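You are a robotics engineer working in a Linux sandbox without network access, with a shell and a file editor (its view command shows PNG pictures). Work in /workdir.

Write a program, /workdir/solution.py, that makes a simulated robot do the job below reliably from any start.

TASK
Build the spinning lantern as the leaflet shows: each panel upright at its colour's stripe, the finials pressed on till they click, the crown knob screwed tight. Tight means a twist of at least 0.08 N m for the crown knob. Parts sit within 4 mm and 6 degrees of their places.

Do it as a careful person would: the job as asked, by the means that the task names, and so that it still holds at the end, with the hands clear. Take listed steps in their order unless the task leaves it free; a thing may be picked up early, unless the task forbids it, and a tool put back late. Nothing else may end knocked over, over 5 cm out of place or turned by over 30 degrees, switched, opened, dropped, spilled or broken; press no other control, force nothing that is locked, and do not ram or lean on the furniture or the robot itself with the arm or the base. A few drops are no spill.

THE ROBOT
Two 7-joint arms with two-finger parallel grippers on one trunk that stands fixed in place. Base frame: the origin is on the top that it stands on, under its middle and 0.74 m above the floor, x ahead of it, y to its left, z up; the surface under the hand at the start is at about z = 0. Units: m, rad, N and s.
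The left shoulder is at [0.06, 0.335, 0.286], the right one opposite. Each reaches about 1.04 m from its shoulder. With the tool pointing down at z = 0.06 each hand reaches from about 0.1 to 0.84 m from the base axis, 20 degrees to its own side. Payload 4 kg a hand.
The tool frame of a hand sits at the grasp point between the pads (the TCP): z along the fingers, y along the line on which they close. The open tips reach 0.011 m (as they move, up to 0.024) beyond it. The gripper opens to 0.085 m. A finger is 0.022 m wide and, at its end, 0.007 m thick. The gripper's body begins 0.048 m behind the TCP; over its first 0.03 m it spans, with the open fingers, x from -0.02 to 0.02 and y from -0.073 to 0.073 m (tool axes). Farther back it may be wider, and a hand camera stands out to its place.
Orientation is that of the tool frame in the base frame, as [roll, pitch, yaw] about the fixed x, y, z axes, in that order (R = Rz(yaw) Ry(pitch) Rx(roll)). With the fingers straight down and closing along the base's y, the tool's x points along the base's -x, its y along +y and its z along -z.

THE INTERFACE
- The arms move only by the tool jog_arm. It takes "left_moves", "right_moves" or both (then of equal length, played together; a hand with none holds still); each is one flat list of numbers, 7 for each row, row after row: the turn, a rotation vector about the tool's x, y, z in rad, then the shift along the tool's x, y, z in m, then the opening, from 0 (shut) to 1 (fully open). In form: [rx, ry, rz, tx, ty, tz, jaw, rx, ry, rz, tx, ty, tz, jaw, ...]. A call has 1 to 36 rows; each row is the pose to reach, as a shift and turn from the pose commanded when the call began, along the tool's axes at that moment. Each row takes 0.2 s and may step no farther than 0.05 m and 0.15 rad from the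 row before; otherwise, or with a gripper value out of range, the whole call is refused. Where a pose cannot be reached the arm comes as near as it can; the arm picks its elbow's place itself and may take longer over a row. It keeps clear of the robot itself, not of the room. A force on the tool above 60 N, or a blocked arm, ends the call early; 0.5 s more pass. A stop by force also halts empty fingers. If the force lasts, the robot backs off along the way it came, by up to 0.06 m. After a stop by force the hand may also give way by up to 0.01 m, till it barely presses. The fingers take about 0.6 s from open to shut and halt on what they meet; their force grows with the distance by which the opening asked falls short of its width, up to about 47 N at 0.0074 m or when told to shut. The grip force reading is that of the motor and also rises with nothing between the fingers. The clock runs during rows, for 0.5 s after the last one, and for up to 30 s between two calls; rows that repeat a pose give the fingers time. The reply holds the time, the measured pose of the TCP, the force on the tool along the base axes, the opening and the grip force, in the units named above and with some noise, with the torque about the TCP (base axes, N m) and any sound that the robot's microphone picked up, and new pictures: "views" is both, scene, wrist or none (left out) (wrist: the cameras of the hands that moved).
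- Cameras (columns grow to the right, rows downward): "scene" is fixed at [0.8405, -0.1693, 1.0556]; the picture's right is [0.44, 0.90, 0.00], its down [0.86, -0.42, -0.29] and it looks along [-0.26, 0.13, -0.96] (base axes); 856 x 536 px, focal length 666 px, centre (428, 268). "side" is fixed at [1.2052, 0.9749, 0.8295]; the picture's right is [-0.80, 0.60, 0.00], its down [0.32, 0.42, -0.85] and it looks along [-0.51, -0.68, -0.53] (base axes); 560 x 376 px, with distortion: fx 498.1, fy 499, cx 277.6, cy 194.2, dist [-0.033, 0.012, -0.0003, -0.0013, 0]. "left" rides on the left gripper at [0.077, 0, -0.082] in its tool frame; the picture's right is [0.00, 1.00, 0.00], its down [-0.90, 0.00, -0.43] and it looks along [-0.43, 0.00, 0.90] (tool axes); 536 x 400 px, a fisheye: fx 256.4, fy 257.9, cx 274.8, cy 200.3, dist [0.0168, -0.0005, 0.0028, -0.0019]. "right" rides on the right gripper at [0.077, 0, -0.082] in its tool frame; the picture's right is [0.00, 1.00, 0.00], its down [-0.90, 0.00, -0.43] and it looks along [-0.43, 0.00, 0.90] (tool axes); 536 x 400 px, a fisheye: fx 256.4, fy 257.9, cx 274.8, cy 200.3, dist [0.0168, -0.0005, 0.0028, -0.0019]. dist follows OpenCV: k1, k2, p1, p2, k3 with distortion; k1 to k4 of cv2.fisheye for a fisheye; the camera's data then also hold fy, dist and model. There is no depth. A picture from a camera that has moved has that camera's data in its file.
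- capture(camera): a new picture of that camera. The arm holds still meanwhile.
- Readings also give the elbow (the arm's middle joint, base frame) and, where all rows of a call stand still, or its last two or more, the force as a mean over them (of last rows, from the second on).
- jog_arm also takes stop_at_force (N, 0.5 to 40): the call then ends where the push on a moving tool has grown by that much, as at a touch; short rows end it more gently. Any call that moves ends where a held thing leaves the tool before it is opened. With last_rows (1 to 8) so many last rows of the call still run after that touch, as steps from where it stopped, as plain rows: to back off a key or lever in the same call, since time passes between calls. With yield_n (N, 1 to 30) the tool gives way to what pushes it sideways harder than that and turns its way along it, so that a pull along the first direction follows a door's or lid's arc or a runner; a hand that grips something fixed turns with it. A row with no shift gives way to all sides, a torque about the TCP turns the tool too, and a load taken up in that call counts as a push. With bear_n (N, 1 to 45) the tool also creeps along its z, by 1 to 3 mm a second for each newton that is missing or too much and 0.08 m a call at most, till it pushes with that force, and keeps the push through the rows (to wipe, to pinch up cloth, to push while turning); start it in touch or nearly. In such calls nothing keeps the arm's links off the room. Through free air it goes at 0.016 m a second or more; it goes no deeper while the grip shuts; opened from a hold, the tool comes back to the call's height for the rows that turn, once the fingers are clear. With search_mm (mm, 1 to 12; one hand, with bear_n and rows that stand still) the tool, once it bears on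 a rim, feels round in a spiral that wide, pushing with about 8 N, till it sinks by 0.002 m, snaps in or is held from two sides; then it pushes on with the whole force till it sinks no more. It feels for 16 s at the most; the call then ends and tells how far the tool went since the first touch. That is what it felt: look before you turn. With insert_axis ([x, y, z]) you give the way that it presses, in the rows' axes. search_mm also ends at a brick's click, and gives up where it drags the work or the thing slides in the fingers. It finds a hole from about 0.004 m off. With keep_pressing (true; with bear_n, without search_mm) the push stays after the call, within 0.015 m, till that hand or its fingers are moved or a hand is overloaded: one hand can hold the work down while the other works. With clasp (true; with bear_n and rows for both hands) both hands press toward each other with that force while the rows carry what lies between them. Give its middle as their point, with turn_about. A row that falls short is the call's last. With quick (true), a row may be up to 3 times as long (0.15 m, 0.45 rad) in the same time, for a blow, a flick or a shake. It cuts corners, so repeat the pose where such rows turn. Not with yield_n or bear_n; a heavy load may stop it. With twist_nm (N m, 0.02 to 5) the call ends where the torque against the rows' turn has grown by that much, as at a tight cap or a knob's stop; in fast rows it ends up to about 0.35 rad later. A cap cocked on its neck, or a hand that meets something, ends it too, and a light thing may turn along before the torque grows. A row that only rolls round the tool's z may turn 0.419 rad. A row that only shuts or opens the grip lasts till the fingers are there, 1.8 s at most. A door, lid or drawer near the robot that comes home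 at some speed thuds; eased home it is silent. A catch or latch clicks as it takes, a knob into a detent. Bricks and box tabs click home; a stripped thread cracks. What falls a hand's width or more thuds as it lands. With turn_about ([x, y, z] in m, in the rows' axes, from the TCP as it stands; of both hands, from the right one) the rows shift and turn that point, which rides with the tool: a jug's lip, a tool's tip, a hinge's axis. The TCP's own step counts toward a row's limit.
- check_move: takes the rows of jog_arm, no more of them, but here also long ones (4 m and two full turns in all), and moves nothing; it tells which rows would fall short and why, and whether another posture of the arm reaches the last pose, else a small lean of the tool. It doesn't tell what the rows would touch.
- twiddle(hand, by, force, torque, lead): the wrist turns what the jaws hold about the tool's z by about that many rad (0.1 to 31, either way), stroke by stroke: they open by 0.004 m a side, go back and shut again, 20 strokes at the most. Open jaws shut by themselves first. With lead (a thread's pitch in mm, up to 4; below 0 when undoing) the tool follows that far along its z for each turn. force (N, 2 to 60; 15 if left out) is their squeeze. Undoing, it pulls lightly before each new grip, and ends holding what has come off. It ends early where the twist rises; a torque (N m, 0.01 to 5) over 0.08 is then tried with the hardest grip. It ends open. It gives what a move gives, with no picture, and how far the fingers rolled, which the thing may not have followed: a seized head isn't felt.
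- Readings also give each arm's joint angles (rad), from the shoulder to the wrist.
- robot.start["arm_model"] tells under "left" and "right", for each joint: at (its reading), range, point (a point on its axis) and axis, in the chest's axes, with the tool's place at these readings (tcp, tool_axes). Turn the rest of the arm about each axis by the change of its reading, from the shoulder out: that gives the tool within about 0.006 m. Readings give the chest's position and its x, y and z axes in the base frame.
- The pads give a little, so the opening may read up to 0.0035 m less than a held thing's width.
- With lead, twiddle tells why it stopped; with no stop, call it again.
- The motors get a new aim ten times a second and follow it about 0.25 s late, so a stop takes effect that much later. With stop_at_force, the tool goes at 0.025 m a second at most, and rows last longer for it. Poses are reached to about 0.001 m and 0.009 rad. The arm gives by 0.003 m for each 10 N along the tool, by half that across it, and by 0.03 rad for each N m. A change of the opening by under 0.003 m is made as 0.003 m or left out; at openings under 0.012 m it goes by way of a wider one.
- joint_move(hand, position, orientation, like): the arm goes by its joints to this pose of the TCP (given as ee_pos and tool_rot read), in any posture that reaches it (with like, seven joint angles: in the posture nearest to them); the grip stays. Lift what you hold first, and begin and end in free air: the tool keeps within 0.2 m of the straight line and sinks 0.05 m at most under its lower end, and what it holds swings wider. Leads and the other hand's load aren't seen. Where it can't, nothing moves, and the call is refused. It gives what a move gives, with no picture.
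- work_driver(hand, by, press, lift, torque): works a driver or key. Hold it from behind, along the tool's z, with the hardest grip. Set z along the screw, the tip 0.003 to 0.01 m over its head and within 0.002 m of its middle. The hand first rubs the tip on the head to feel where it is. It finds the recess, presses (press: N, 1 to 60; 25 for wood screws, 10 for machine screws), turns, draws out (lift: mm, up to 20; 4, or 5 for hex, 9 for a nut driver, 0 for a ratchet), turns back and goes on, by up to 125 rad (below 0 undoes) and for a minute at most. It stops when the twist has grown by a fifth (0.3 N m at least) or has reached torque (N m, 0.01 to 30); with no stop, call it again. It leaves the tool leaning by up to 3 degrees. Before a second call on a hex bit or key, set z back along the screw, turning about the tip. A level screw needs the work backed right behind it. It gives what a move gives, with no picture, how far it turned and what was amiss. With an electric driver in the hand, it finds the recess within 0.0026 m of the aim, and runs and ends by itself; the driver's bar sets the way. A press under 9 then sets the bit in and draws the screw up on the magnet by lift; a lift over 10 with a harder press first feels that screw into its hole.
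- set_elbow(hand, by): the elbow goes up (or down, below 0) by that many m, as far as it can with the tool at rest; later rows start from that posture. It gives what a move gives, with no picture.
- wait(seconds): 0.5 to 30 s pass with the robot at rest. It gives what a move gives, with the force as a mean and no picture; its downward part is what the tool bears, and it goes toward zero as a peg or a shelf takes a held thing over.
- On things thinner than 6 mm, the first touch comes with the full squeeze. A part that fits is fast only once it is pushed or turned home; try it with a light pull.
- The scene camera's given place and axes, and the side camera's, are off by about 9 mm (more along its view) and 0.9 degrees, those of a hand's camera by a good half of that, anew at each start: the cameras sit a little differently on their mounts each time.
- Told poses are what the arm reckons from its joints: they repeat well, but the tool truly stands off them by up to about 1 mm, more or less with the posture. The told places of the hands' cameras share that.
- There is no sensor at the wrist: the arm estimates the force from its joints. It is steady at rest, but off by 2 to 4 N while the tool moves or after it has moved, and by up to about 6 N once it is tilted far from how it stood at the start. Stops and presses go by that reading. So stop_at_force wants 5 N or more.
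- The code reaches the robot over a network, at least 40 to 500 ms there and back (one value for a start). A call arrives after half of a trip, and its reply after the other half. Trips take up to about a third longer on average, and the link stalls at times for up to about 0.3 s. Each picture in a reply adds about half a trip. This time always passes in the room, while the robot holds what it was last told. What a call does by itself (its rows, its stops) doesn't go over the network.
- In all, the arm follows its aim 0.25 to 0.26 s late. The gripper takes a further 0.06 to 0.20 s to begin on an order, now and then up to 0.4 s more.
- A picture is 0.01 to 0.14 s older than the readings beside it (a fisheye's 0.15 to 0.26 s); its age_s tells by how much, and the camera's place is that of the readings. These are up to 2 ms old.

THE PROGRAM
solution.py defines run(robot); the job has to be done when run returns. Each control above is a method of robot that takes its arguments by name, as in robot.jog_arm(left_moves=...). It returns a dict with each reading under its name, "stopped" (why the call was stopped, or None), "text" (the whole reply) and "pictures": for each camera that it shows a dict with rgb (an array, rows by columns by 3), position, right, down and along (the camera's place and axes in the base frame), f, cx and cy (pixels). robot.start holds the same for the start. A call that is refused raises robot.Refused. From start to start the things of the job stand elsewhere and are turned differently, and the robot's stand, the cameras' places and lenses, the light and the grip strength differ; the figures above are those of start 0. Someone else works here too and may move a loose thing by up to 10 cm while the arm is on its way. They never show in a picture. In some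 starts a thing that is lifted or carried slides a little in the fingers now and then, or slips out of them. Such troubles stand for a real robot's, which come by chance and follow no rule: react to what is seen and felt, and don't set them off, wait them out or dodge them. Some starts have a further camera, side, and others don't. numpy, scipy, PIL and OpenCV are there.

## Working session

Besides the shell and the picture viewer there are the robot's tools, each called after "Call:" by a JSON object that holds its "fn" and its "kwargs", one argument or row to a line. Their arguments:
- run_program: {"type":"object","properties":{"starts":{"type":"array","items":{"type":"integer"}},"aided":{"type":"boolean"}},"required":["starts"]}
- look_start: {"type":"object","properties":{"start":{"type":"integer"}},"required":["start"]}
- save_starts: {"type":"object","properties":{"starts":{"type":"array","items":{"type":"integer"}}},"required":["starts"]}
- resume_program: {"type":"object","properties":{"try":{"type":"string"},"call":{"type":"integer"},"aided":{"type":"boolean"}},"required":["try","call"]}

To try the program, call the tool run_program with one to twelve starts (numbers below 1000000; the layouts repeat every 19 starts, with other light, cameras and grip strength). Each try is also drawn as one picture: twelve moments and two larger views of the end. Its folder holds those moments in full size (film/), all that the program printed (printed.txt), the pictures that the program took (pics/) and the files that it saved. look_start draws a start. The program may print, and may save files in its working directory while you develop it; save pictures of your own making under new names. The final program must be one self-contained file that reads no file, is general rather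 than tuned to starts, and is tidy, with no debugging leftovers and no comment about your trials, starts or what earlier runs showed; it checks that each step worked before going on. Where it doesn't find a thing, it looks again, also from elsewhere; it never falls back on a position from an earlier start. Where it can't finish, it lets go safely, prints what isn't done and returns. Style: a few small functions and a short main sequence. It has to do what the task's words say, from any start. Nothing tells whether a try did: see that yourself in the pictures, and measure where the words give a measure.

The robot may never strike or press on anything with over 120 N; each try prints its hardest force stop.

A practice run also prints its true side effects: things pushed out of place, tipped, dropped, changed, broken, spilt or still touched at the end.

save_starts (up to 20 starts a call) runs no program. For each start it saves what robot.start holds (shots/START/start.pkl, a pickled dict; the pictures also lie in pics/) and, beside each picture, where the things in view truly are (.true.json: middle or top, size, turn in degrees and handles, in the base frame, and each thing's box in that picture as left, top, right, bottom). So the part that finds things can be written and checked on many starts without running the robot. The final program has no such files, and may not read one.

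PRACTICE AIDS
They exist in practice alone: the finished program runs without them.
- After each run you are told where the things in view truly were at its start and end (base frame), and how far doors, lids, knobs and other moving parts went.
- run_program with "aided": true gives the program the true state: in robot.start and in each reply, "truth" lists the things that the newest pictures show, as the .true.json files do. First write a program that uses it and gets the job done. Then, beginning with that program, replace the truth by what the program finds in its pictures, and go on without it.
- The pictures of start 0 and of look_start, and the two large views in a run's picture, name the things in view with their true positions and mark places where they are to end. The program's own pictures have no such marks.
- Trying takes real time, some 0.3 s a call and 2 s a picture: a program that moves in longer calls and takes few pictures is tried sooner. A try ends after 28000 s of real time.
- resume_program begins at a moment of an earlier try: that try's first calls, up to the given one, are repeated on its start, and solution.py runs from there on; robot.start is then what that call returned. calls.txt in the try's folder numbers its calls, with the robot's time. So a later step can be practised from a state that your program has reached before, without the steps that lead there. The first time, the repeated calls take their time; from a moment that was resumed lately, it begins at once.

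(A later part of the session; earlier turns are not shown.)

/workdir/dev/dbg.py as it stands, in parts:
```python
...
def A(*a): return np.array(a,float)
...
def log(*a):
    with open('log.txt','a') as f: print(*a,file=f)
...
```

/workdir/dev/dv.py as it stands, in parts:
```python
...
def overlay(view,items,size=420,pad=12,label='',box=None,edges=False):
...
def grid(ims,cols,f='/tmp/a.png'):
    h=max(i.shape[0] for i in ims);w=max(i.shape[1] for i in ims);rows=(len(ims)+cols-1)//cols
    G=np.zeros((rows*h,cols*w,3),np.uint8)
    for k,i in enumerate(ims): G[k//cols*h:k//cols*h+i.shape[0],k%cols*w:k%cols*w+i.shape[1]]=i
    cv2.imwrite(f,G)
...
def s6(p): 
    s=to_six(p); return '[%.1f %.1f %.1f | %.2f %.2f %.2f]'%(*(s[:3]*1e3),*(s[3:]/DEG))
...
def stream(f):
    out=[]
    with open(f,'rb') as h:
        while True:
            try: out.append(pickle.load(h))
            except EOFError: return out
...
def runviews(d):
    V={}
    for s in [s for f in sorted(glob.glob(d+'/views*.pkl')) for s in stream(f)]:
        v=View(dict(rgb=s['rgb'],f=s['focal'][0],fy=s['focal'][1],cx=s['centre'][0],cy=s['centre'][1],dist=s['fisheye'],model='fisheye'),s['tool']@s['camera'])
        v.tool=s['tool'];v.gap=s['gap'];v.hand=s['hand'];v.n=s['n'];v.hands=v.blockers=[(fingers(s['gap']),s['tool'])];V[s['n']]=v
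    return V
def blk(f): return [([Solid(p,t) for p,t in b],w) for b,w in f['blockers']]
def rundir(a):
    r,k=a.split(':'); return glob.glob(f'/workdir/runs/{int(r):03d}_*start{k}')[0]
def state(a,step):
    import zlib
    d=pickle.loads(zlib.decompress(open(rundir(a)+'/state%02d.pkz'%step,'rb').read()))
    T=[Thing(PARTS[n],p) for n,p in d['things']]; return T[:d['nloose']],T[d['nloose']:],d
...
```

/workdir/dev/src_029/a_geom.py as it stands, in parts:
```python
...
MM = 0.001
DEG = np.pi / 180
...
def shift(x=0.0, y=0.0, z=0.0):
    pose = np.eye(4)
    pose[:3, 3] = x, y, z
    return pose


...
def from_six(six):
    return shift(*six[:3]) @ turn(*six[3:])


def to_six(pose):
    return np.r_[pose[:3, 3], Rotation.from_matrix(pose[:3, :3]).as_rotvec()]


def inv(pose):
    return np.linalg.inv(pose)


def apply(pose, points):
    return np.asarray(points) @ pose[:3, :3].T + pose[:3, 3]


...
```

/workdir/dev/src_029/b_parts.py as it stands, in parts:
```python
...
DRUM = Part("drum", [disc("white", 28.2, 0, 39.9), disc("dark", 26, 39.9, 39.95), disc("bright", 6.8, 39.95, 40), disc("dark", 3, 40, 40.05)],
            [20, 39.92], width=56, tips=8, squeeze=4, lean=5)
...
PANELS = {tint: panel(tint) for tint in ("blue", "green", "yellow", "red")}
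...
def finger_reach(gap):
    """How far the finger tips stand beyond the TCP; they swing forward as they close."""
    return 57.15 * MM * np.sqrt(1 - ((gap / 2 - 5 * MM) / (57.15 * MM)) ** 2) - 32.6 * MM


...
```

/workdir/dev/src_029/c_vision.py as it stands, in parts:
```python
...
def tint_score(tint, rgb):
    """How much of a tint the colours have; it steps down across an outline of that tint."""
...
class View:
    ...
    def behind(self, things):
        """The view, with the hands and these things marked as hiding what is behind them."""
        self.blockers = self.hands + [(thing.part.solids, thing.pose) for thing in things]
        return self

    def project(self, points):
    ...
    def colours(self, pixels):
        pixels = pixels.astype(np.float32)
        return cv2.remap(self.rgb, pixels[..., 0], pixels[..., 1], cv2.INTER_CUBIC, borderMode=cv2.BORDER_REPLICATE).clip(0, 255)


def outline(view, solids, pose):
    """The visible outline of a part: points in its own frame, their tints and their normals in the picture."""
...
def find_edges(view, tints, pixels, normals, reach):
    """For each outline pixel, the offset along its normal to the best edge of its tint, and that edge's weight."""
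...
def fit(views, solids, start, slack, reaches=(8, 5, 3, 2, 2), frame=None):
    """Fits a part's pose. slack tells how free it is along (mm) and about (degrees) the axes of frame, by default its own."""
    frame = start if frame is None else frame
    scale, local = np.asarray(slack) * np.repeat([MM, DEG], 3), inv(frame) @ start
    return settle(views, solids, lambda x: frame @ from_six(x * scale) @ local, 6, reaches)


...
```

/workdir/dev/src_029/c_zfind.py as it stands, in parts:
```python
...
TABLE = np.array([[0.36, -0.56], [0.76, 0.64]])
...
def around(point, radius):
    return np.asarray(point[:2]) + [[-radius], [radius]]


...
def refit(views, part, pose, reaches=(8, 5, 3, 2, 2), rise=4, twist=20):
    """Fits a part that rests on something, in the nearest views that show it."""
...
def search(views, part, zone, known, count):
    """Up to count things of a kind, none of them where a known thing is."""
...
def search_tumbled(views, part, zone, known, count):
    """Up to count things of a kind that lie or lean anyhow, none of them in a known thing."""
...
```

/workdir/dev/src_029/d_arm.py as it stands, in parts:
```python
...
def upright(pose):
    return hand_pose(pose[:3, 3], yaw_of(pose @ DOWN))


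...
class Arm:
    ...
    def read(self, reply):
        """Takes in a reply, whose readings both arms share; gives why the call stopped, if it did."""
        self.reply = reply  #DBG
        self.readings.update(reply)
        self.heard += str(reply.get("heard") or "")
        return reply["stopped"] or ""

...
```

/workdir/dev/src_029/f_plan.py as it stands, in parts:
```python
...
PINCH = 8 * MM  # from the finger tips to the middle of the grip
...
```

```bash
cd /workdir; cat dev/ld.py dev/show.py; cat src/b_parts.py
```

```text
import os,glob as _g
for f in sorted(_g.glob('/workdir/src/*.py'))+['/workdir/dev/dv.py']:
    exec(compile(open(f).read(),f,'exec'))
# usage: show.py size cols run:start:view[:label] ...   (label 'raw' = whole picture)
exec(open('/workdir/dev/ld.py').read())
size,cols=int(sys.argv[1]),int(sys.argv[2]); ims=[]; C={}
for a in sys.argv[3:]:
    r,k,n,*lab=a.split(':'); d=rundir(r+':'+k)
    if d not in C: C[d]=runviews(d),(stream(d+'/fits.pkl') if os.path.exists(d+'/fits.pkl') else [])
    V,F=C[d]; v=V[int(n)]
    if lab==['raw']:
        im=cv2.resize(v.rgb.astype(np.uint8)[:,:,::-1],(size,size*400//536),interpolation=cv2.INTER_AREA); cv2.putText(im,a,(3,14),0,.45,(255,0,255),1); ims.append(im); continue
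    for f in F:
        if f['n']==int(n) and (not lab or f['label']==lab[0]):
            v.blockers=blk(f); ims.append(overlay(v,[(PARTS[f['part']].solids,f['pose'])],size=size,pad=25,label=f"{k}:{n} {f['label']} {f['part']} {f['support']:.2f}"))
grid(ims,cols)


# ---------------------------------------------------------------- the parts (sizes in mm, origin under the middle)

class Part:
    """A kind of part.

    slices are the heights at which it is searched for and period the turn after which it looks the same (0 if it is round).
    It is gripped across width, with the finger tips at the height tips and told to close by squeeze more than that.
    rack is the height at which it waits in a rack, if it does, cover what hides it there, and lean how far it may be tilted where it waits.
    """

    def __init__(self, name, solids, slices, width=0, tips=0, squeeze=6, period=0, rack=None, cover=(), lean=1):
        self.name, self.solids, self.slices = name, solids, np.array(slices) * MM
        self.width, self.tips, self.squeeze, self.period, self.lean = width * MM, tips * MM, squeeze * MM, period * DEG, lean
        self.racked, self.level, self.cover = rack is not None, (5 if rack is None else rack) * MM, list(cover)
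        self.bulk = Solid(np.vstack([solid.points for solid in solids]), None)
        self.size, self.tint = np.ptp(self.bulk.points, axis=0), next(solid.tint for solid in solids if solid.tint)
        self.flat = self.size[0] < 5 * MM
        self.skin = skin(solids)


QUARTERS = [turn(z=k * np.pi / 2) for k in range(4)]
STRIPES = dict(zip(("yellow", "green", "blue", "red"), QUARTERS))
CORNERS = [(55, 55), (-55, 55), (-55, -55), (55, -55)]


def panel(tint):
    faces = [block(tint, (1.5, 1.55), (-40.5, 40.5), (7, 99), side) for side in QUARTERS[::2]]
    solids = faces + [block(None, (-1.5, 1.5), (-49, 49), (0, 104.95)), block(tint, (-1.5, 1.5), (-49, 49), (104.95, 105))]
    cover = [block(None, (1.5, 2.2), (-40.5, 40.5), (0, 24), side) for side in QUARTERS[::2]]
    return Part(tint + " panel", solids, [30, 85, 95, 104.98], width=3, tips=61, period=180, rack=8, cover=cover, lean=2)


PLINTH = Part("plinth", [block(None, (-78, 78), (-78, 78), (0, 25.9))] + [block(tint, (61, 75), (-42, 42), (25.9, 26), side) for tint, side in STRIPES.items()],
              [25.95], period=360, rack=0, lean=0.01)
LIGHT = Part("tea light", [disc("white", 15, 0, 21.5), lathe("gold", (2, 21.5), (3.3, 26), (0.5, 34))], [8, 20], width=30, tips=10, squeeze=4, lean=12)
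SPINDLE = Part("spindle", [disc("steel", 5, 0, 59), disc("white", 8, 59, 62), lathe("steel", (2.5, 62), (2.5, 115), (1, 119))],
               [61], width=5, tips=68, rack=8, lean=2)
DRUM = Part("drum", [disc("white", 28.2, 0, 39.9), disc("dark", 26, 39.9, 39.95), disc("bright", 6.8, 39.95, 40), disc("dark", 3, 40, 40.05)],
            [20, 39.92], width=56, tips=8, squeeze=4, lean=5)
VANE = Part("vane wheel", [disc("gold", 35.4, 0, 6.7), disc(None, 8, 0, 20.5), disc("dark", 2.9, 20.5, 20.55)], [4], width=16, tips=10, lean=3)
POST = Part("post", [block(None, (-5, 5), (-5, 5), (0, 16)), block("red", (-9, 9), (-9, 9), (16, 126.4)), lathe("gold", (3.4, 126.4), (3.4, 138.9), (1.8, 142.5))],
            [30, 75, 120, 135], width=18, tips=86, period=90, rack=10)
PANELS = {tint: panel(tint) for tint in ("blue", "green", "yellow", "red")}
ROOF = Part("roof frame", [disc("red", 12, 0, 20), disc("gold", 3, 20, 30)] + [disc("red", 11.5, 0, 6, at=corner) for corner in CORNERS]
            + [block("red", x, y, (0, 6), side) for side in QUARTERS for x, y in (((49.2, 60.8), (-55, 55)), ((0, 55), (-3.5, 3.5)))],
            [4], width=24, tips=9, period=90, lean=4)
FINIAL = Part("finial", [lathe("gold", (8, 0), (8, 13.8), (0.7, 22))], [7], width=16, tips=3)
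KNOB = Part("crown knob", [disc("gold", 13, 0, 15), lathe("gold", (7, 15), (10.2, 25.7), (0.7, 37.3))], [10], width=26, tips=3)
KIT = {POST: 4, ROOF: 1, DRUM: 1, VANE: 1, **dict.fromkeys(PANELS.values(), 1), LIGHT: 2, SPINDLE: 1, KNOB: 1, FINIAL: 4}

# The hand without its fingers, in the tool frame.
HAND = [block(None, (-31, 31), (-43, 43), (-100, -63)), disc(None, 39, -150, -90), disc(None, 48, -360, -150),
        block(None, (-62, -30), (-22, 22), (-118, -68)), block(None, (30, 96), (-18, 18), (-112, -76)), block(None, (30, 92), (-46, 46), (-200, -135))]


def finger_reach(gap):
    """How far the finger tips stand beyond the TCP; they swing forward as they close."""
    return 57.15 * MM * np.sqrt(1 - ((gap / 2 - 5 * MM) / (57.15 * MM)) ** 2) - 32.6 * MM


def fingers(gap):
    """Both fingers with their links, in the tool frame."""
    tip, pad = finger_reach(gap) / MM, gap / 2 / MM
    sections = ([(11, pad, pad + 7, tip), (11, pad, pad + 12, tip - 9), (11, pad, pad + 13, tip - 38)],
                [(14, pad + 1, pad + 22, tip - 35), (19.5, pad + 1, pad + 30, tip - 50), (19.5, 7, 63 + 0.25 * pad, -75)])
    return [Solid(apply(side, np.array([(x, y, z) for half, *ys, z in section for x in (-half, half) for y in ys]) * MM), None)
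            for side in QUARTERS[::2] for section in sections]
```

```bash
cd /workdir; cat dev/dv.py | head -70; cat > /tmp/g1.py <<'E'
exec(open('/workdir/dev/ld.py').read())
d=rundir('29:90'); V=runviews(d); P=PANELS['yellow']
def p6(*a): return from_six(np.r_[np.array(a[:3])*MM,np.array(a[3:])*DEG])
pose=p6(643.5,-169.5,8.8,95.2,-47.0,97.0)
ims=[]
for n in (71,72,73,74):
    v=V[n]; v.behind([]); ims.append(overlay(v,[(P.solids,pose)],size=420,pad=30,label=str(n)))
grid(ims,4)
E
python3 /tmp/g1.py
```

```text
# offline helpers; exec'd after the src parts
import json,glob,pickle,sys
def load(f):
    d=json.load(open(f[:-4]+'.json')); d={k:(np.array(v) if isinstance(v,list) else v) for k,v in d.items()}
    d['rgb']=cv2.imread(f)[:,:,::-1].copy(); return d
def overlay(view,items,size=420,pad=12,label='',box=None,edges=False):
    outs=[outline(view,s,p) for s,p in items]
    allp=np.vstack([o[2] for o in outs]+([view.project(p[:3,3])[None] for s,p in items] if not sum(len(o[2]) for o in outs) else []))
    lo,hi=(allp.min(0)-pad,allp.max(0)+pad) if box is None else (np.array(box[:2]),np.array(box[2:]))
    c=(lo+hi)/2; sc=size/max(hi-lo)
    M=np.array([[sc,0,size/2-sc*c[0]],[0,sc,size/2-sc*c[1]]])
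    im=cv2.warpAffine(view.rgb.astype(np.uint8)[:,:,::-1],M,(size,size),flags=cv2.INTER_CUBIC)
    for o in outs:
        if not len(o[2]): continue
        off,w=find_edges(view,o[1],o[2],o[3],2)
        for p,e,ww in zip(o[2],off,w):
            q=(p*sc+M[:,2]); cv2.circle(im,(int(q[0]*16),int(q[1]*16)),16,(255,255,0) if ww>.4 and abs(e)<1 else (255,0,255),-1,cv2.LINE_AA,4)
    cv2.putText(im,label,(3,14),0,0.45,(0,0,0),3);cv2.putText(im,label,(3,14),0,0.45,(255,255,255),1)
    return im
def grid(ims,cols,f='/tmp/a.png'):
    h=max(i.shape[0] for i in ims);w=max(i.shape[1] for i in ims);rows=(len(ims)+cols-1)//cols
    G=np.zeros((rows*h,cols*w,3),np.uint8)
    for k,i in enumerate(ims): G[k//cols*h:k//cols*h+i.shape[0],k%cols*w:k%cols*w+i.shape[1]]=i
    cv2.imwrite(f,G)
def plane(view,o,ex,ey,w,h,res,g=0.005):
    u=np.arange(-w,w,res); v=np.arange(h,-h,-res)
    P=o+u[None,:,None]*ex+v[:,None,None]*ey
    im=view.colours(view.project(P)).astype(np.uint8)[:,:,::-1].copy()
    for k in range(-int(w/g),int(w/g)+1):
        for j in range(-int(h/g),int(h/g)+1):
            x,y=int(round((k*g+w)/res)),int(round((h-j*g)/res))
            cv2.circle(im,(x,y),1 if (k%2 or j%2) else 2,(255,255,0) if k and j else (255,0,255),-1)
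    return im
def s6(p): 
    s=to_six(p); return '[%.1f %.1f %.1f | %.2f %.2f %.2f]'%(*(s[:3]*1e3),*(s[3:]/DEG))
def A(*a): return np.array(a,float)
np.set_printoptions(precision=3,suppress=True,linewidth=200)
def told(p):
    return shift(*p['position'])@turn(*Rotation.from_matrix(np.array([p['right'],p['down'],p['along']]).T).as_rotvec())
CORR0={'left':from_six(np.r_[A(.243,-.7,1.26)*1e-3,A(.397,.127,.043)*DEG]),'right':from_six(np.r_[A(-1.543,5.927,11.44)*1e-3,A(-.36,-.318,.443)*DEG])}
def V0(f):
    p=load('/workdir/runs/'+f+'.png'); return View(p,told(p)@CORR0[f.split('_')[-1]])
def VS(s): return View(s['pic'],s['pose']@MOUNT@CORR0[s['hand']])
def tune(fn,par,groups,free=None,its=(4,3,2,2),prior=1.5):
    """groups: [views,pose,slack]"""
    from scipy.spatial import cKDTree
    names=free or list(par); p0=np.array([par[k] for k in names],float); p=p0.copy()
    mk=lambda p: fn(**{**par,**dict(zip(names,p))})
    xs=[np.zeros(6) for g in groups]
    for g in groups:
        g[0]=[v for v in g[0] if len(outline(v,mk(p),g[1])[0])>30]
        g.append(fit(g[0],mk(p),g[1],g[2]).pose); g[2]=np.asarray(g[2])*np.repeat([MM,DEG],3)
    for g,x in zip(groups,xs): x[:]=to_six(inv(g[1])@g[3])/g[2]
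    for reach in its:
        M=mk(p);E=[]
        for gi,g in enumerate(groups):
            for v in g[0]:
                pts,ti,px,n=outline(v,M,g[1]@from_six(xs[gi]*g[2])); off,w=find_edges(v,ti,px,n,reach); E.append((gi,v,px+off[:,None]*n,w,px,n))
        def res(z):
            M=mk(z[:len(p)]);o=[]
            for gi,v,goal,w,px0,n0 in E:
                g=groups[gi]; pts,ti,px,n=outline(v,M,g[1]@from_six(z[len(p)+6*gi:len(p)+6*gi+6]*g[2]))
                d,j=cKDTree(np.c_[px,n*3]).query(np.c_[px0,n0*3]); o.append(np.sum((px[j]-goal)*n[j],1)*(d<2.5))
            return np.concatenate(o)
        z=np.r_[p,np.concatenate(xs)]; w=np.concatenate([e[3] for e in E]); r=res(z)
        hs=np.r_[np.full(len(p),.15),np.concatenate([np.minimum(1,np.array([2e-4]*3+[3e-3]*3)/g[2]) for g in groups])]
        J=np.array([(res(z+h*a)-res(z-h*a))/2/h for h,a in zip(hs,np.eye(len(z)))]).T
        W=np.r_[np.full(len(p),1/prior**2),np.ones(6*len(groups))]; z0=np.r_[p0,np.zeros(6*len(groups))];st=np.zeros(len(z))
        for sc in(reach,1.5,1,.7,.7):
            t=w/(1+((r+J@st)/sc)**2)**2
```

View /tmp/a.png

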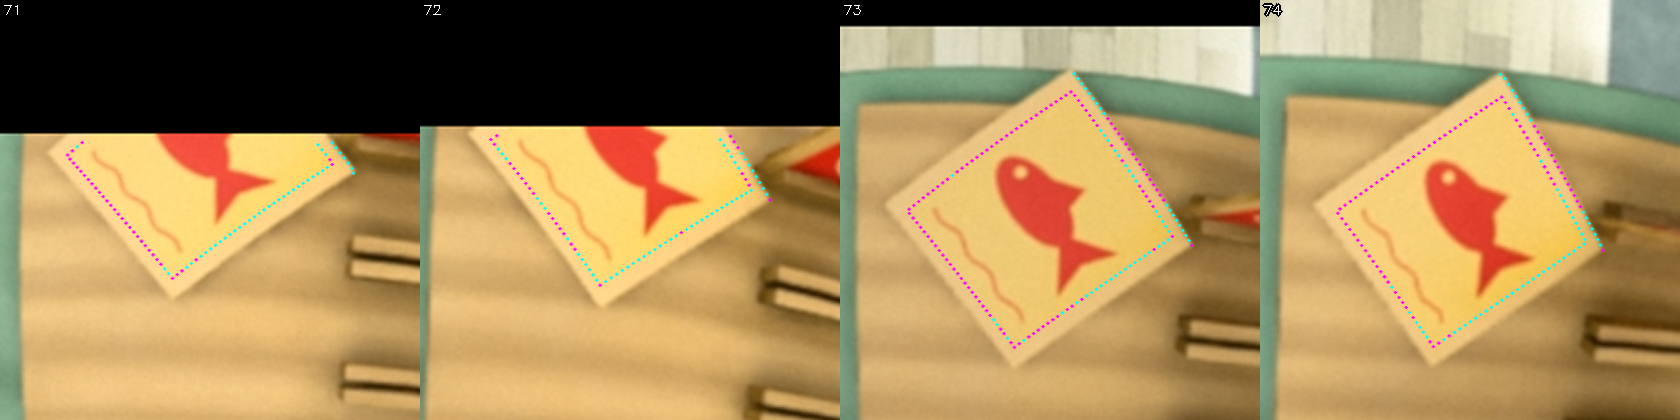

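```bash
cd /workdir; cat > /tmp/g2.py <<'E'
exec(open('/workdir/dev/ld.py').read())
d=rundir('29:90'); V=runviews(d); P=PANELS['yellow']
def p6(*a): return from_six(np.r_[np.array(a[:3])*MM,np.array(a[3:])*DEG])
pose=p6(643.5,-169.5,8.8,95.2,-47.0,97.0)
for n in (73,74):
    v=V[n]; v.behind([])
    for name,pts,out in (('foot',[(0,y,7) for y in (-30,0,30)],(0,0,-1)),('top',[(0,y,99) for y in (-30,0,30)],(0,0,1)),('s+',[(0,40.5,z) for z in (20,50,85)],(0,1,0)),('s-',[(0,-40.5,z) for z in (20,50,85)],(0,-1,0))):
        row=[]
        for p in pts:
            q=(A(*p)+A(1.5*np.sign(pose[2,0]),0,0))*MM+np.array([-3,3])[:,None]*A(*out)*MM
            c=v.colours(v.project(apply(pose,q))[None])[0]
            row.append('%s|%s %.3f'%(c[0].astype(int),c[1].astype(int),np.diff(-tint_score('yellow',c))[0]))
        print(n,name,'  '.join(row))
    pts,ti,px,nn=outline(v,P.solids,pose); off,w=find_edges(v,ti,px,nn,2)
    print(len(w),'w',np.histogram(w,[0,.05,.2,.4,.6,.8,1.01])[0],'off<1',np.mean((abs(off)<1)&(w>.1)))
E
python3 /tmp/g2.py; grep -h "tumbled?" runs/0{17,18,19,2[0-9]}_*/log.txt | awk '{print $2,$3}' | sort | uniq -c
```

```text
73 foot [238 203 120]|[234 198 135] 0.077  [239 204 121]|[234 198 135] 0.079  [240 202 115]|[236 198 133] 0.087
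73 top [235 198 110]|[236 199 131] 0.079  [237 200 109]|[234 193 124] 0.085  [237 194  91]|[227 187 111] 0.110
73 s+ [239 201 112]|[238 198 132] 0.090  [238 197 102]|[234 194 125] 0.098  [237 195  93]|[232 190 116] 0.113
73 s- [235 200 117]|[230 194 130] 0.078  [238 200 116]|[233 197 132] 0.075  [242 203 117]|[237 198 133] 0.079
160 w [ 1  8 95 37 11  8] off<1 0.95
74 foot [247 208 123]|[244 206 139] 0.072  [249 209 119]|[243 204 136] 0.085  [247 207 111]|[242 202 131] 0.098
74 top [248 209 118]|[245 206 136] 0.084  [248 207 115]|[244 203 131] 0.078  [243 198  85]|[234 192 112] 0.130
74 s+ [244 203 104]|[240 198 125] 0.101  [245 199  89]|[236 192 115] 0.134  [243 198  80]|[228 184 105] 0.152
74 s- [246 209 121]|[245 208 140] 0.076  [249 210 121]|[240 203 135] 0.082  [249 210 119]|[244 204 135] 0.089
145 w [ 4  7 73 18 13 30] off<1 0.9310344827586207
     61 blue panel
     16 crown knob
      1 finial [568.1
      1 finial [572.0
      1 finial [593.0
      1 finial [597.4
      1 finial [602.1
      1 finial [608.1
      1 finial [619.5
      1 finial [641.0
      1 finial [643.2
      1 finial [644.4
      1 finial [653.4
      1 finial [653.6
      1 finial [662.4
      1 finial [662.7
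      1 finial [664.3
     18 green panel
      1 post [491.5
      1 post [578.6
      1 post [584.7
      2 post [594.3
      2 post [594.4
      1 post [609.5
      1 post [618.6
      1 post [620.8
      1 post [621.9
      1 post [645.3
      1 post [658.4
      1 post [685.7
      1 post [685.9
      1 post [717.9
      2 post [734.2
     34 red panel
      1 spindle [362.8
      1 spindle [368.6
      1 spindle [374.0
      1 spindle [376.9
      1 spindle [426.8
      1 spindle [438.3
      1 spindle [481.2
      1 spindle [616.0
      1 spindle [657.4
      1 spindle [666.7
      1 spindle [701.2
      1 spindle [713.0
      1 spindle [718.5
      1 spindle [720.4
      1 spindle [741.2
      1 spindle [747.2
      1 spindle [749.3
      1 spindle [749.9
      1 spindle [750.0
      1 spindle [751.1
      1 spindle [751.7
      1 spindle [752.2
      2 spindle [752.4
      2 spindle [752.5
      1 spindle [752.6
      1 spindle [752.8
      1 spindle [753.1
      1 spindle [753.6
      1 spindle [753.8
      1 spindle [754.0
      1 spindle [754.1
      1 spindle [754.3
      1 spindle [754.4
      2 spindle [754.7
      2 spindle [754.8
      1 spindle [754.9
      1 spindle [755.0
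      1 spindle [755.1
      2 spindle [755.2
      1 spindle [755.3
      1 spindle [755.4
      1 spindle [756.4
     74 yellow panel
```

```bash
cd /workdir; sed -n '70,200p' dev/dv.py; cat > /tmp/g3.py <<'E'
exec(open('/workdir/dev/ld.py').read())
d=rundir('29:83'); V=runviews(d); F=stream(d+'/fits.pkl'); P=PANELS['yellow']
def get(n,l): 
    f=next(f for f in F if f['n']==n and f['label']==l); V[n].blockers=blk(f); return f
f=get(71,'sight')
for dy in (0,-12,-6,6,12):
    g=refit([V[71]],P,f['start']@shift(y=dy*MM),rise=.5); print('sight',dy,s6(inv(f['start'])@g.pose),'%.2f/%d'%(g.support,g.count))
f=get(72,'load'); get(73,'load'); views=[V[72],V[73]]
pads=upright(V[72].tool@shift(z=finger_reach(.0027)-PINCH)); slack=A(.4,.4,2,.4,2,.4)
for dx in (0,-12,-9,-6,6,9,12):
    g=fit(views,P.solids,pads@shift(x=dx*MM)@inv(pads)@f['start'],1.4*slack,(6,4,3),pads); h=fit(views,P.solids,g.pose,slack,(3,2,2),pads)
    print('load',dx,s6(inv(pads)@h.pose@inv(f['start'])@pads),'%.2f %.2f/%d'%(g.support,h.support,h.count))
E
python3 /tmp/g3.py; python3 dev/show.py 400 3 29:83:71:sight 29:83:72:load 29:83:73:load
```

```text
            t=w/(1+((r+J@st)/sc)**2)**2
            st=-np.linalg.solve(J.T*t@J+np.diag(W),J.T@(t*r)+W*(z-z0))
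        z+=st;p=z[:len(p)];xs=list(z[len(p):].reshape(-1,6))
    print(fn.__name__,{k:round(float(v),2) for k,v in zip(names,p)})
    ims=[]
    for g,x in zip(groups,xs):
        g[3]=g[1]@from_six(x*g[2]); print('   ',s6(g[3]),round(fit(g[0],mk(p),g[3],g[2]/np.repeat([MM,DEG],3),reaches=(2,)).support,2))
        ims+=[overlay(v,[(mk(p),g[3])],size=290) for v in g[0]]
    return ims
def dataset(k):
    d=glob.glob(f'/workdir/runs/00[56]_start{k}')[0]
    S=pickle.load(open(d+'/shots.pkl','rb'))
    for s in S:
        v=View(s['pic'],s['pose']@MOUNT); v.tool=s['pose']; v.blockers=[(fingers(s['gap']),s['pose'])]; s['view']=v
    tr=json.load(open(f'/workdir/shots/{k}/pics/000_scene.true.json'))['things']
    return S,tr
def stream(f):
    out=[]
    with open(f,'rb') as h:
        while True:
            try: out.append(pickle.load(h))
            except EOFError: return out
PARTS={p.name:p for p in [PLINTH,*KIT]}
def runviews(d):
    V={}
    for s in [s for f in sorted(glob.glob(d+'/views*.pkl')) for s in stream(f)]:
        v=View(dict(rgb=s['rgb'],f=s['focal'][0],fy=s['focal'][1],cx=s['centre'][0],cy=s['centre'][1],dist=s['fisheye'],model='fisheye'),s['tool']@s['camera'])
        v.tool=s['tool'];v.gap=s['gap'];v.hand=s['hand'];v.n=s['n'];v.hands=v.blockers=[(fingers(s['gap']),s['tool'])];V[s['n']]=v
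    return V
def blk(f): return [([Solid(p,t) for p,t in b],w) for b,w in f['blockers']]
def rundir(a):
    r,k=a.split(':'); return glob.glob(f'/workdir/runs/{int(r):03d}_*start{k}')[0]
def state(a,step):
    import zlib
    d=pickle.loads(zlib.decompress(open(rundir(a)+'/state%02d.pkz'%step,'rb').read()))
    T=[Thing(PARTS[n],p) for n,p in d['things']]; return T[:d['nloose']],T[d['nloose']:],d
def log(*a): print(*a)
sight 0 [1.4 1.3 -0.0 | -0.10 -0.80 1.80] 0.55/145
sight -12 [0.4 -11.3 -0.0 | 0.02 -0.37 0.53] 0.51/151
sight -6 [0.3 -5.6 -0.0 | 0.05 -0.35 0.60] 0.47/148
sight 6 [1.4 11.5 -0.0 | -0.52 -1.05 2.13] 0.57/144
sight 12 [1.5 13.3 -0.0 | 0.35 -1.08 2.21] 0.58/142
load 0 [-0.1 -0.6 3.0 | 0.03 -1.05 0.05] 0.61 0.62/369
load -12 [-13.0 -0.6 2.6 | 0.06 -1.07 0.05] 0.87 0.87/307
load -9 [-12.7 -0.7 2.3 | 0.23 -1.37 0.04] 0.81 0.85/268
load -6 [-4.6 -0.6 2.8 | 0.02 -1.13 0.08] 0.73 0.74/345
load 6 [6.0 -0.6 3.1 | 0.07 -1.07 0.00] 0.59 0.59/390
load 9 [8.9 -0.6 3.1 | 0.12 -1.08 -0.02] 0.57 0.57/404
load 12 [12.3 -0.6 3.2 | 0.10 -1.17 -0.03] 0.51 0.55/426
```

View /tmp/a.png

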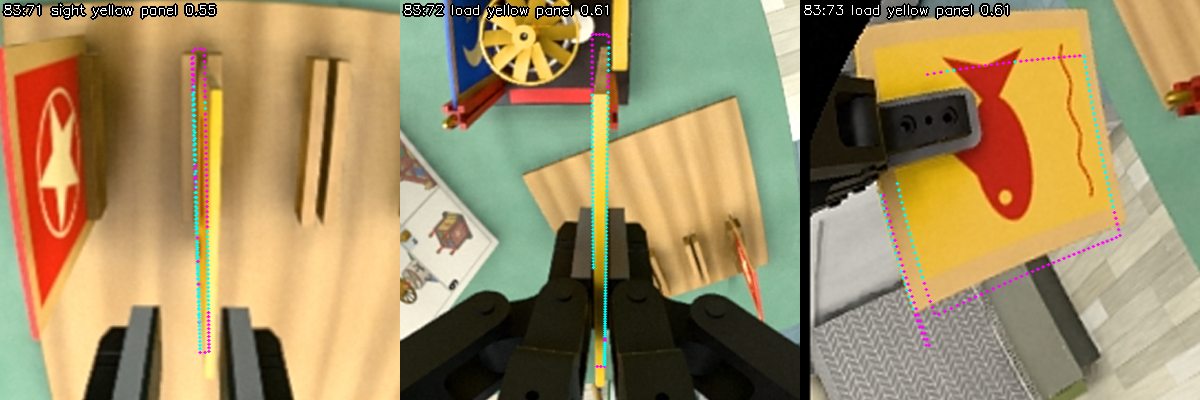

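```bash
cd /workdir; awk '/^STEP 0/{f=1} /^STEP 2/{f=0} f' runs/029_start84/log.txt | grep -v "  view\|^    [lr] #\|lantern\|offsets" | cut -c1-170 | head -24;  awk '/^STEP 1 /{f=1} /^STEP 2/{f=0} f' runs/029_start84/log.txt | grep "height\|PICK\|fit load\|sight" | tail -8 | cut -c1-170; for k in 79 80 91; do echo == $k; awk '/^STEP 3/{f=1} /^STEP 4/{f=0} f' runs/029_start$k/log.txt | grep "height\|change\|offsets\|fit load\|fit host" | awk '!s[$0]++' | sed 's/ at \[.*//' | cut -c1-120 | grep -v "fit .* v[0-9]*[02468] " | head -14; done
```

```text
STEP 0 tea light call 66 cpu 35 wall 292
PICK tea light right cost 0.43 grip [-2.6 -0.7 35.2 | -176.5 -23.2 -15.4] open 42 own 0.1 hold [-2.6 -0.7 35.2 | -176.5 -23.2 -15.4] at [677.1 -61.3 8.2 | 0.5 0.8 10.4] g
  fit sight tea light v19 sup 0.93/71 d [0.3 0.3 -0.1 | -1.2 0.3 1.2] at [677.4 -61.0 8.1 | -0.6 1.0 11.6]
  fit both tea light v19 sup 0.91/176 d [0.3 0.3 -0.4 | -0.6 -0.7 3.4] at [677.3 -60.9 7.8 | 0.1 -0.1 13.7]
  fit load tea light v20 sup 0.90/75 d [-0.3 -0.2 -1.7 | -0.2 0.9 -0.0] at [492.0 56.9 55.1 | -0.4 0.8 33.5]
   in hand change [-0.1 0.1 1.7 | 0.0 -1.0 -0.0] first 0.90
   height 4.7 lateral [-0.0682  0.4265]
  fit load tea light v21 sup 0.92/75 d [-0.1 -0.0 -0.1 | -0.1 0.3 0.0] at [491.8 57.9 57.7 | -0.2 0.4 33.5]
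   in hand change [-0.0 0.0 0.1 | 0.0 -0.3 -0.0] first 0.90
   height -1.5 lateral [0.3966 0.3231]
  fit placed tea light v22 sup 0.79/72 d [0.0 0.2 -1.3 | -0.5 -0.5 0.1] at [514.8 84.8 16.8 | -0.8 -0.0 -86.3]
STEP 1 tea light call 84 cpu 36 wall 380
PICK tea light left cost 5.63 grip [-5.0 8.7 35.2 | 71.6 124.0 -26.1] open 42 own 1.8 hold [-5.0 8.7 35.2 | 71.6 124.0 -26.1] at [688.9 -174.3 8.2 | -0.5 0.8 -21.9] goal 
  fit sight tea light v23 sup 0.95/70 d [2.1 -2.4 -0.1 | 2.7 0.3 0.5] at [690.0 -177.4 8.1 | 2.2 0.6 -21.4]
  fit both tea light v23 sup 0.63/188 d [0.9 -0.4 0.2 | -0.6 -2.1 -5.6] at [689.6 -175.0 8.4 | -1.5 -1.2 -27.5]
  fit load tea light v24 sup 0.58/76 d [-0.3 0.6 1.7 | 1.8 0.9 0.0] at [508.9 175.3 58.5 | -0.8 2.6 153.8]
   in hand change [-0.1 -0.0 -1.7 | -0.1 2.0 0.0] first 0.58
   height 8.5 lateral [-0.0002 -1.1277]
  fit load tea light v25 sup 0.73/76 d [-0.2 0.5 -0.1 | 1.5 0.8 -0.0] at [510.0 174.7 58.2 | -0.5 2.3 153.8]
   in hand change [-0.0 0.0 0.1 | -0.1 1.7 0.0] first 0.71
   height 4.2 lateral [ 0.4771 -2.7677]
  fit load tea light v26 sup 0.51/78 d [-0.1 -0.1 -0.9 | -0.2 -0.1 0.0] at [509.7 175.6 57.7 | 0.3 -0.3 153.8]
   in hand change [0.0 -0.1 0.9 | -0.0 -0.2 -0.0] first 0.51
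   height 7.2 lateral [ 1.0317 -0.1765]
  fit load tea light v36 sup 0.49/76 d [0.1 -0.1 0.2 | -0.2 -0.3 -0.0] at [508.8 175.9 58.2 | 0.5 -0.6 153.8]
   height 3.4 lateral [-1.6472  0.5106]
  fit load tea light v37 sup 0.49/76 d [0.0 -0.1 -0.1 | -0.1 -0.2 -0.0] at [509.1 175.9 58.3 | 0.1 -0.2 153.7]
   height 6.9 lateral [ 1.629  -1.6189]
PICK tea light right cost 6.36 grip [-5.0 8.7 35.2 | 132.4 -76.4 48.2] open 42 own 2.3 hold [-5.0 8.7 35.2 | 132.4 -76.4 48.2] at [689.6 -175.0 8.5 | -1.6 -1.1 -21.9] goa
  fit sight tea light v38 sup 1.00/52 d [4.4 -1.4 -0.2 | 3.6 3.3 3.4] at [693.1 -178.0 8.5 | 2.6 1.5 -18.5]
  fit load tea light v39 sup 0.77/70 d [-0.0 -0.1 -1.3 | -0.1 -0.0 0.0] at [522.4 107.9 82.0 | 0.0 -0.4 168.9]
   height -1.4 lateral [0.2772 1.0383]
== 79
  fit load drum v31 sup 0.69/349 d [-1.8 1.2 -1.5 | 0.6 0.5 -0.0]
   in hand change [-2.0 -0.1 1.5 | 0.2 -0.7 0.0] first 0.69
  fit host spindle v31 sup 0.66/109 d [-0.1 0.3 0.0 | 0.1 -0.1 0.0]
   offsets [[-0.3, -0.0, 0.0]]
    r #125 play26 {'stop_at_force': 8} t 236.3 p [0.5565 0.0052 0.1548] err [0.7 0.0 0.1 | 0.0 0.3 0.1] gap 0.0556 15.6 
   height 54.7 lateral [0.2104 0.4046]
  fit load drum v33 sup 0.74/335 d [0.1 0.1 0.0 | 0.1 -0.0 -0.0]
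   in hand change [0.0 -0.1 -0.0 | 0.1 -0.0 0.0] first 0.74
  ! caught; now height 54.7
  fit load drum v35 sup 0.70/350 d [-0.1 0.0 -0.1 | -0.0 0.1 -0.0]
   in hand change [-0.1 0.0 0.1 | -0.0 -0.1 0.0] first 0.69
  fit host spindle v35 sup 0.63/108 d [-0.0 0.1 -0.0 | -0.0 0.0 -0.0]
   offsets [[-0.1, 0.2, -0.0]]
    r #134 play27 {'stop_at_force': 8} t 251.3 p [0.5564 0.0057 0.0985] err [1.0 -0.5 -0.0 | -0.0 -0.0 -0.0] gap 0.0556 
== 80
  fit load drum v31 sup 0.75/374 d [-1.9 -0.6 -1.7 | 0.3 1.1 -0.1]
   in hand change [-1.7 0.3 1.7 | 0.6 -1.0 0.1] first 0.74
  fit host spindle v31 sup 0.64/101 d [0.2 0.1 -0.0 | 0.2 0.0 0.0]
   offsets [[-0.2, 0.4, -0.0]]
    r #123 play27 {'stop_at_force': 8} t 264.4 p [0.5038 0.0051 0.1547] err [1.1 -0.5 -0.0 | 0.1 -0.1 -0.0] gap 0.0554 1
   height 54.6 lateral [0.253 1.473]
  fit load drum v33 sup 0.79/369 d [0.1 0.0 0.0 | 0.0 -0.0 -0.1]
   in hand change [0.1 -0.0 -0.1 | 0.0 0.1 0.1] first 0.80
  ! caught; now height 54.6
  fit load drum v35 sup 0.76/373 d [-0.1 0.0 -0.0 | 0.0 0.0 -0.1]
   in hand change [-0.0 -0.0 0.0 | 0.0 -0.0 0.1] first 0.76
  fit host spindle v35 sup 0.63/100 d [0.1 0.1 -0.0 | 0.2 -0.0 0.0]
   offsets [[-0.1, 0.3, -0.0]]
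    r #132 play27 {'stop_at_force': 8} t 278.0 p [0.5042 0.0045 0.1548] err [1.1 -0.0 0.1 | 0.1 -0.0 0.1] gap 0.0554 17.
== 91
  fit load drum v31 sup 0.67/357 d [-1.8 -1.0 -1.3 | -0.7 0.8 0.0]
   in hand change [-1.7 -0.1 1.3 | -0.2 -1.1 -0.0] first 0.66
  fit host spindle v31 sup 0.61/125 d [0.0 0.2 -0.0 | 0.0 0.1 0.0]
   offsets [[-0.3, -0.1, -0.0]]
    r #121 play27 {'stop_at_force': 8} t 264.2 p [0.5713 0.0188 0.1554] err [0.3 0.4 -0.1 | 0.1 0.2 -0.1] gap 0.0555 16.
   height 54.9 lateral [ 0.1696 -0.2622]
  fit load drum v33 sup 0.75/344 d [0.0 -0.1 -0.0 | -0.1 -0.0 0.0]
   in hand change [-0.0 0.0 0.0 | -0.1 -0.0 -0.0] first 0.74
  ! caught; now height 54.8
  fit load drum v35 sup 0.67/356 d [-0.1 0.0 -0.0 | 0.0 0.1 0.0]
   in hand change [-0.1 -0.0 0.0 | 0.1 -0.1 -0.0] first 0.67
  fit host spindle v35 sup 0.61/123 d [0.0 0.1 0.0 | -0.1 0.2 0.0]
   offsets [[-0.5, -0.1, 0.0]]
    r #130 play26 {'stop_at_force': 8} t 281.1 p [0.5712 0.0193 0.0995] err [0.4 0.1 0.1 | 0.1 0.2 0.0] gap 0.0555 16.3 
```

```bash
cd /workdir; cat > /tmp/g4.py <<'E'
import glob,re,numpy as np
num=lambda s:[float(x) for x in re.findall(r'-?\d+\.\d+',s)]
rows=[]
for d in sorted(glob.glob('runs/02[569]_start*')+glob.glob('runs/016_*')):
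    L=open(d+'/log.txt').read().split('\nSTEP ')
    for s in L[1:]:
        if s.startswith('3 drum'):
            ch=re.search(r'in hand change (\[.*?\])',s); hs=re.findall(r'\n   height (-?[\d.]+)',s)
            rows.append((num(ch.group(1)),len(hs),d[5:],hs[-1]))
for c,n,d,h in sorted(rows,key=lambda r:r[0][0]): print('%5.1f %5.1f %4.1f|%d %s'%(c[0],c[2],c[4],n,h),end='   ')
print()
# sight vs both
S=[]
for d in sorted(glob.glob('runs/02[569]_start*')):
    t=open(d+'/log.txt').read()
    for m in re.finditer(r'fit sight (.*?) v\d+ sup ([\d.]+)/\d+ d \[.*?\] at \[(.*?)\|.*\n  fit both .*? sup ([\d.]+)/\d+ d \[.*?\] at \[(.*?)\|',t):
        S.append((m.group(1),float(m.group(2)),float(m.group(4)),np.linalg.norm(np.subtract(num(m.group(3)),num(m.group(5)))[:2])))
for p in sorted({s[0] for s in S}):
    a=np.array([s[1:] for s in S if s[0]==p]); print('%-13s n %3d sight'%(p,len(a)),np.percentile(a[:,0],[0,10,50]).round(2),'drop',np.percentile(a[:,0]-a[:,1],[50,90,97,100]).round(2),'dist',np.percentile(a[:,2],[50,90,97,100]).round(1))
E
python3 /tmp/g4.py
```

```text
 -2.3   1.6 -1.0|6 -1.3    -2.0   1.5 -0.7|2 -1.5    -1.8   1.1 -1.2|2 -1.0    -1.7   1.7 -1.0|4 -1.3    -1.7   1.3 -1.1|2 -1.1    -1.6   1.2 -1.3|1 -1.6    -1.6   1.0 -1.3|1 -1.0    -1.5   0.5  0.3|1 -0.0    -1.4   1.7 -0.2|4 -1.3    -1.3   1.3 -0.4|1 -1.1    -1.2   1.0 -0.9|1 -1.2    -1.2   1.0 -0.5|1 -0.8    -1.1   1.5 -0.6|1 -1.2    -1.0   1.2 -0.6|1 -1.4    -1.0   0.9 -0.7|1 -0.6    -0.9   1.1 -0.3|1 -0.9    -0.8   0.9 -0.8|1 -4.6    -0.7   0.8 -0.7|1 -0.7    -0.7   1.3 -0.1|1 -1.2    -0.7   1.2  0.1|1 -0.9    -0.7   0.7 -0.3|1 -0.7    -0.7   1.1 -0.5|1 -0.7    -0.6   0.7 -0.2|1 -1.0    -0.6   0.9 -0.5|1 -4.4    -0.6   0.7 -0.5|1 -3.5    -0.5   1.2 -0.4|1 -0.7    -0.5   0.8 -0.5|1 -0.5    -0.5   1.2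 -0.4|1 -1.0    -0.4   0.7 -0.4|1 -0.5    -0.4   1.4  0.1|1 -1.1    -0.4   1.3 -0.5|1 -3.1    -0.4   1.0  0.2|1 -4.9    -0.3   0.8 -0.2|1 -3.7    -0.3   0.9 -0.2|1 -3.3    -0.3   1.1  0.2|1 -0.3    -0.2   0.8 -0.9|1 -5.1    -0.2   0.8 -0.1|1 -0.6    -0.2   0.3 -0.1|1 -0.5    -0.2   0.8  0.4|1 -5.3    -0.2   0.5  0.1|1 0.0    -0.1   0.2 -0.0|1 -4.0    -0.1   0.8  0.2|1 -0.4     0.1   1.1  0.6|1 -1.0     0.1   0.7  0.5|1 -0.3     0.1   0.5 -0.1|1 -0.6     0.1   1.1 -0.5|1 -0.8     0.3   1.5 -2.7|1 -0.7   
blue panel    n  36 sight [0.83 0.88 0.94] drop [0.04 0.08 0.12 0.12] dist [0.8 2.5 3.  3.3]
crown knob    n  53 sight [0.6  0.72 0.86] drop [0.01 0.09 0.12 0.28] dist [0.2 0.5 0.8 1.3]
drum          n  36 sight [0.78 0.85 0.9 ] drop [0.05 0.07 0.17 0.21] dist [0.3 0.8 1.  1.4]
finial        n 220 sight [0.52 0.72 0.95] drop [0.01 0.35 0.42 0.48] dist [0.1 0.4 0.9 1.8]
green panel   n  36 sight [0.51 0.84 0.93] drop [0.05 0.4  0.47 0.51] dist [0.9 1.7 3.4 4.2]
post          n 144 sight [0.68 0.74 0.84] drop [0.   0.06 0.09 0.17] dist [0.4 0.7 0.8 1.3]
red panel     n  35 sight [0.54 0.81 0.92] drop [0.15 0.37 0.53 0.63] dist [1.  2.1 2.6 5.5]
roof frame    n  34 sight [0.77 0.78 0.84] drop [-0.01  0.05  0.06  0.06] dist [0.2 0.3 0.4 0.5]
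spindle       n  36 sight [0.63 0.69 0.76] drop [0.04 0.15 0.17 0.2 ] dist [2.5 3.8 4.  4.5]
tea light     n  73 sight [0.78 0.88 0.95] drop [0.02 0.07 0.11 0.32] dist [0.2 0.8 1.6 2.4]
vane wheel    n  38 sight [0.59 0.66 0.75] drop [0.02 0.06 0.09 0.11] dist [0.3 0.7 1.  1. ]
yellow panel  n  41 sight [0.54 0.57 0.88] drop [0.12 0.37 0.49 0.55] dist [1.1 2.6 2.9 4.2]
```

```bash
cd /workdir; cat > /tmp/g5.py <<'E'
exec(open('/workdir/dev/ld.py').read())
for r in ('29:79','29:80','29:91','29:82','29:86','29:85'):
    d=rundir(r); V=runviews(d); F=stream(d+'/fits.pkl')
    fs=[f for f in F if f['label']=='load' and f['part']=='drum'][:2]
    views=[V[f['n']] for f in fs]
    for v,f in zip(views,fs): v.blockers=blk(f)
    pads=upright(views[0].tool@shift(z=finger_reach(views[0].gap)-PINCH)); out=[]
    for vs,sx in ((views,1.5),(views,.4),(views,.15),(views[:1],1.5),(views[1:],1.5)):
        g=fit(vs,DRUM.solids,fs[0]['start'],(sx,.4,2,.4,2,.4),(6,4,3,3,2,2),pads); e=to_six(inv(pads)@g.pose@inv(fs[0]['start'])@pads)
        out.append('%5.1f %4.1f %4.1f (%.2f)'%(e[0]*1e3,e[2]*1e3,e[4]/DEG,g.support))
    print(r,' | '.join(out))
E
python3 /tmp/g5.py
cat > /tmp/g6.py <<'E'
exec(open('/workdir/dev/ld.py').read())
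import time
_ts=tint_score; G=[1]
_fe=find_edges
def find_edges(*a):
    global tint_score
    tint_score=lambda t,c:_ts(t,c)*(G[0] if t=='yellow' else 1); r=_fe(*a); tint_score=_ts; return r
def log(*a): print('  ',*a)
for r,step,sets in (('29:90',11,[((71,72,73),(.575,-.1725)),((74,75,76,77),None),((78,79,80,81),None)]),):
    d=rundir(r); V=runviews(d); loose,built,_=state(r,step); P=PANELS['yellow']; known=[t for t in loose+built if t.part is not P]
    for ns,pt in sets:
        for g in (2,3):
            G[0]=g; views=[V[n] for n in ns]; side=1 if views[0].hand=='left' else -1
            zone=around(A(*pt),.17).clip(*TABLE) if pt else (TABLE.clip((0,-0.05),None) if side>0 else TABLE.clip(None,(1,.15)))
            print(r,ns,'gain',g); search_tumbled(views,P,zone,known,1)
E
python3 /tmp/g6.py
```

```text
29:79  -1.8  1.3 -0.6 (0.67) |  -0.5  0.5  0.2 (0.62) |  -0.1  0.2  0.4 (0.61) |  -2.0  1.5 -0.8 (0.74) |   0.1 -1.1 -1.6 (0.59)
29:80  -1.6  1.6 -0.9 (0.75) |  -0.8  1.0 -0.4 (0.69) |  -0.1  0.6  0.2 (0.65) |  -1.7  1.7 -0.9 (0.80) |   0.3 -2.2 -0.1 (0.62)
29:91  -1.6  1.1 -1.0 (0.65) |  -0.5  0.4 -0.1 (0.61) |  -0.0  0.1  0.3 (0.60) |  -1.7  1.3 -1.1 (0.76) |  -0.8  0.2  0.8 (0.42)
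29:82  -0.4  1.0  0.2 (0.77) |  -0.3  0.9  0.3 (0.77) |  -0.1  0.6  0.5 (0.74) |  -0.6  1.2  0.0 (0.84) |  -0.1 -0.3 -0.5 (0.58)
29:86  -0.5  1.3 -0.4 (0.76) |  -0.4  1.2 -0.3 (0.76) |  -0.1  0.9 -0.1 (0.73) |  -0.6  1.4 -0.4 (0.84) |   0.4  0.8  0.2 (0.49)
29:85  -0.0  0.4  0.1 (0.61) |   0.0  0.4  0.1 (0.61) |   0.0  0.4  0.1 (0.62) |  -0.1  0.4  0.1 (0.69) |   0.6 -3.5  0.4 (0.63)
29:90 (71, 72, 73) gain 2
      tumbled? yellow panel [643.6 -169.4 8.7 | 40.45 82.44 -40.84] 0.80 0.67/313
29:90 (71, 72, 73) gain 3
      tumbled? yellow panel [643.7 -169.5 8.3 | 40.34 82.46 -40.92] 0.80 0.70/313
29:90 (74, 75, 76, 77) gain 2
      tumbled? yellow panel [643.5 -169.3 8.0 | 40.55 82.19 -40.90] 0.77 0.58/416
      tumbled? yellow panel [496.6 142.3 158.3 | 25.50 63.24 -57.71] 0.68 0.46/56
      tumbled? yellow panel [643.5 -169.3 8.1 | 95.11 -46.81 96.66] 0.69 0.58/414
29:90 (74, 75, 76, 77) gain 3
      tumbled? yellow panel [643.5 -169.3 7.8 | 40.47 81.99 -40.97] 0.77 0.62/416
29:90 (78, 79, 80, 81) gain 2
      tumbled? yellow panel [553.0 -46.2 93.1 | -70.87 64.13 71.67] 0.69 0.48/46
      tumbled? yellow panel [642.1 18.9 126.7 | 95.24 97.95 -39.09] 0.57 0.74/31
      tumbled? yellow panel [653.1 99.5 212.8 | 106.55 100.97 -43.71] 0.64 0.50/143
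29:90 (78, 79, 80, 81) gain 3
      tumbled? yellow panel [541.5 29.7 122.6 | 106.85 89.38 -53.48] 0.69 0.33/31
      tumbled? yellow panel [702.1 -25.7 89.0 | -106.75 -42.48 102.34] 0.57 0.50/85
      tumbled? yellow panel [668.9 101.3 214.1 | 109.70 99.94 -48.39] 0.64 0.54/140
```

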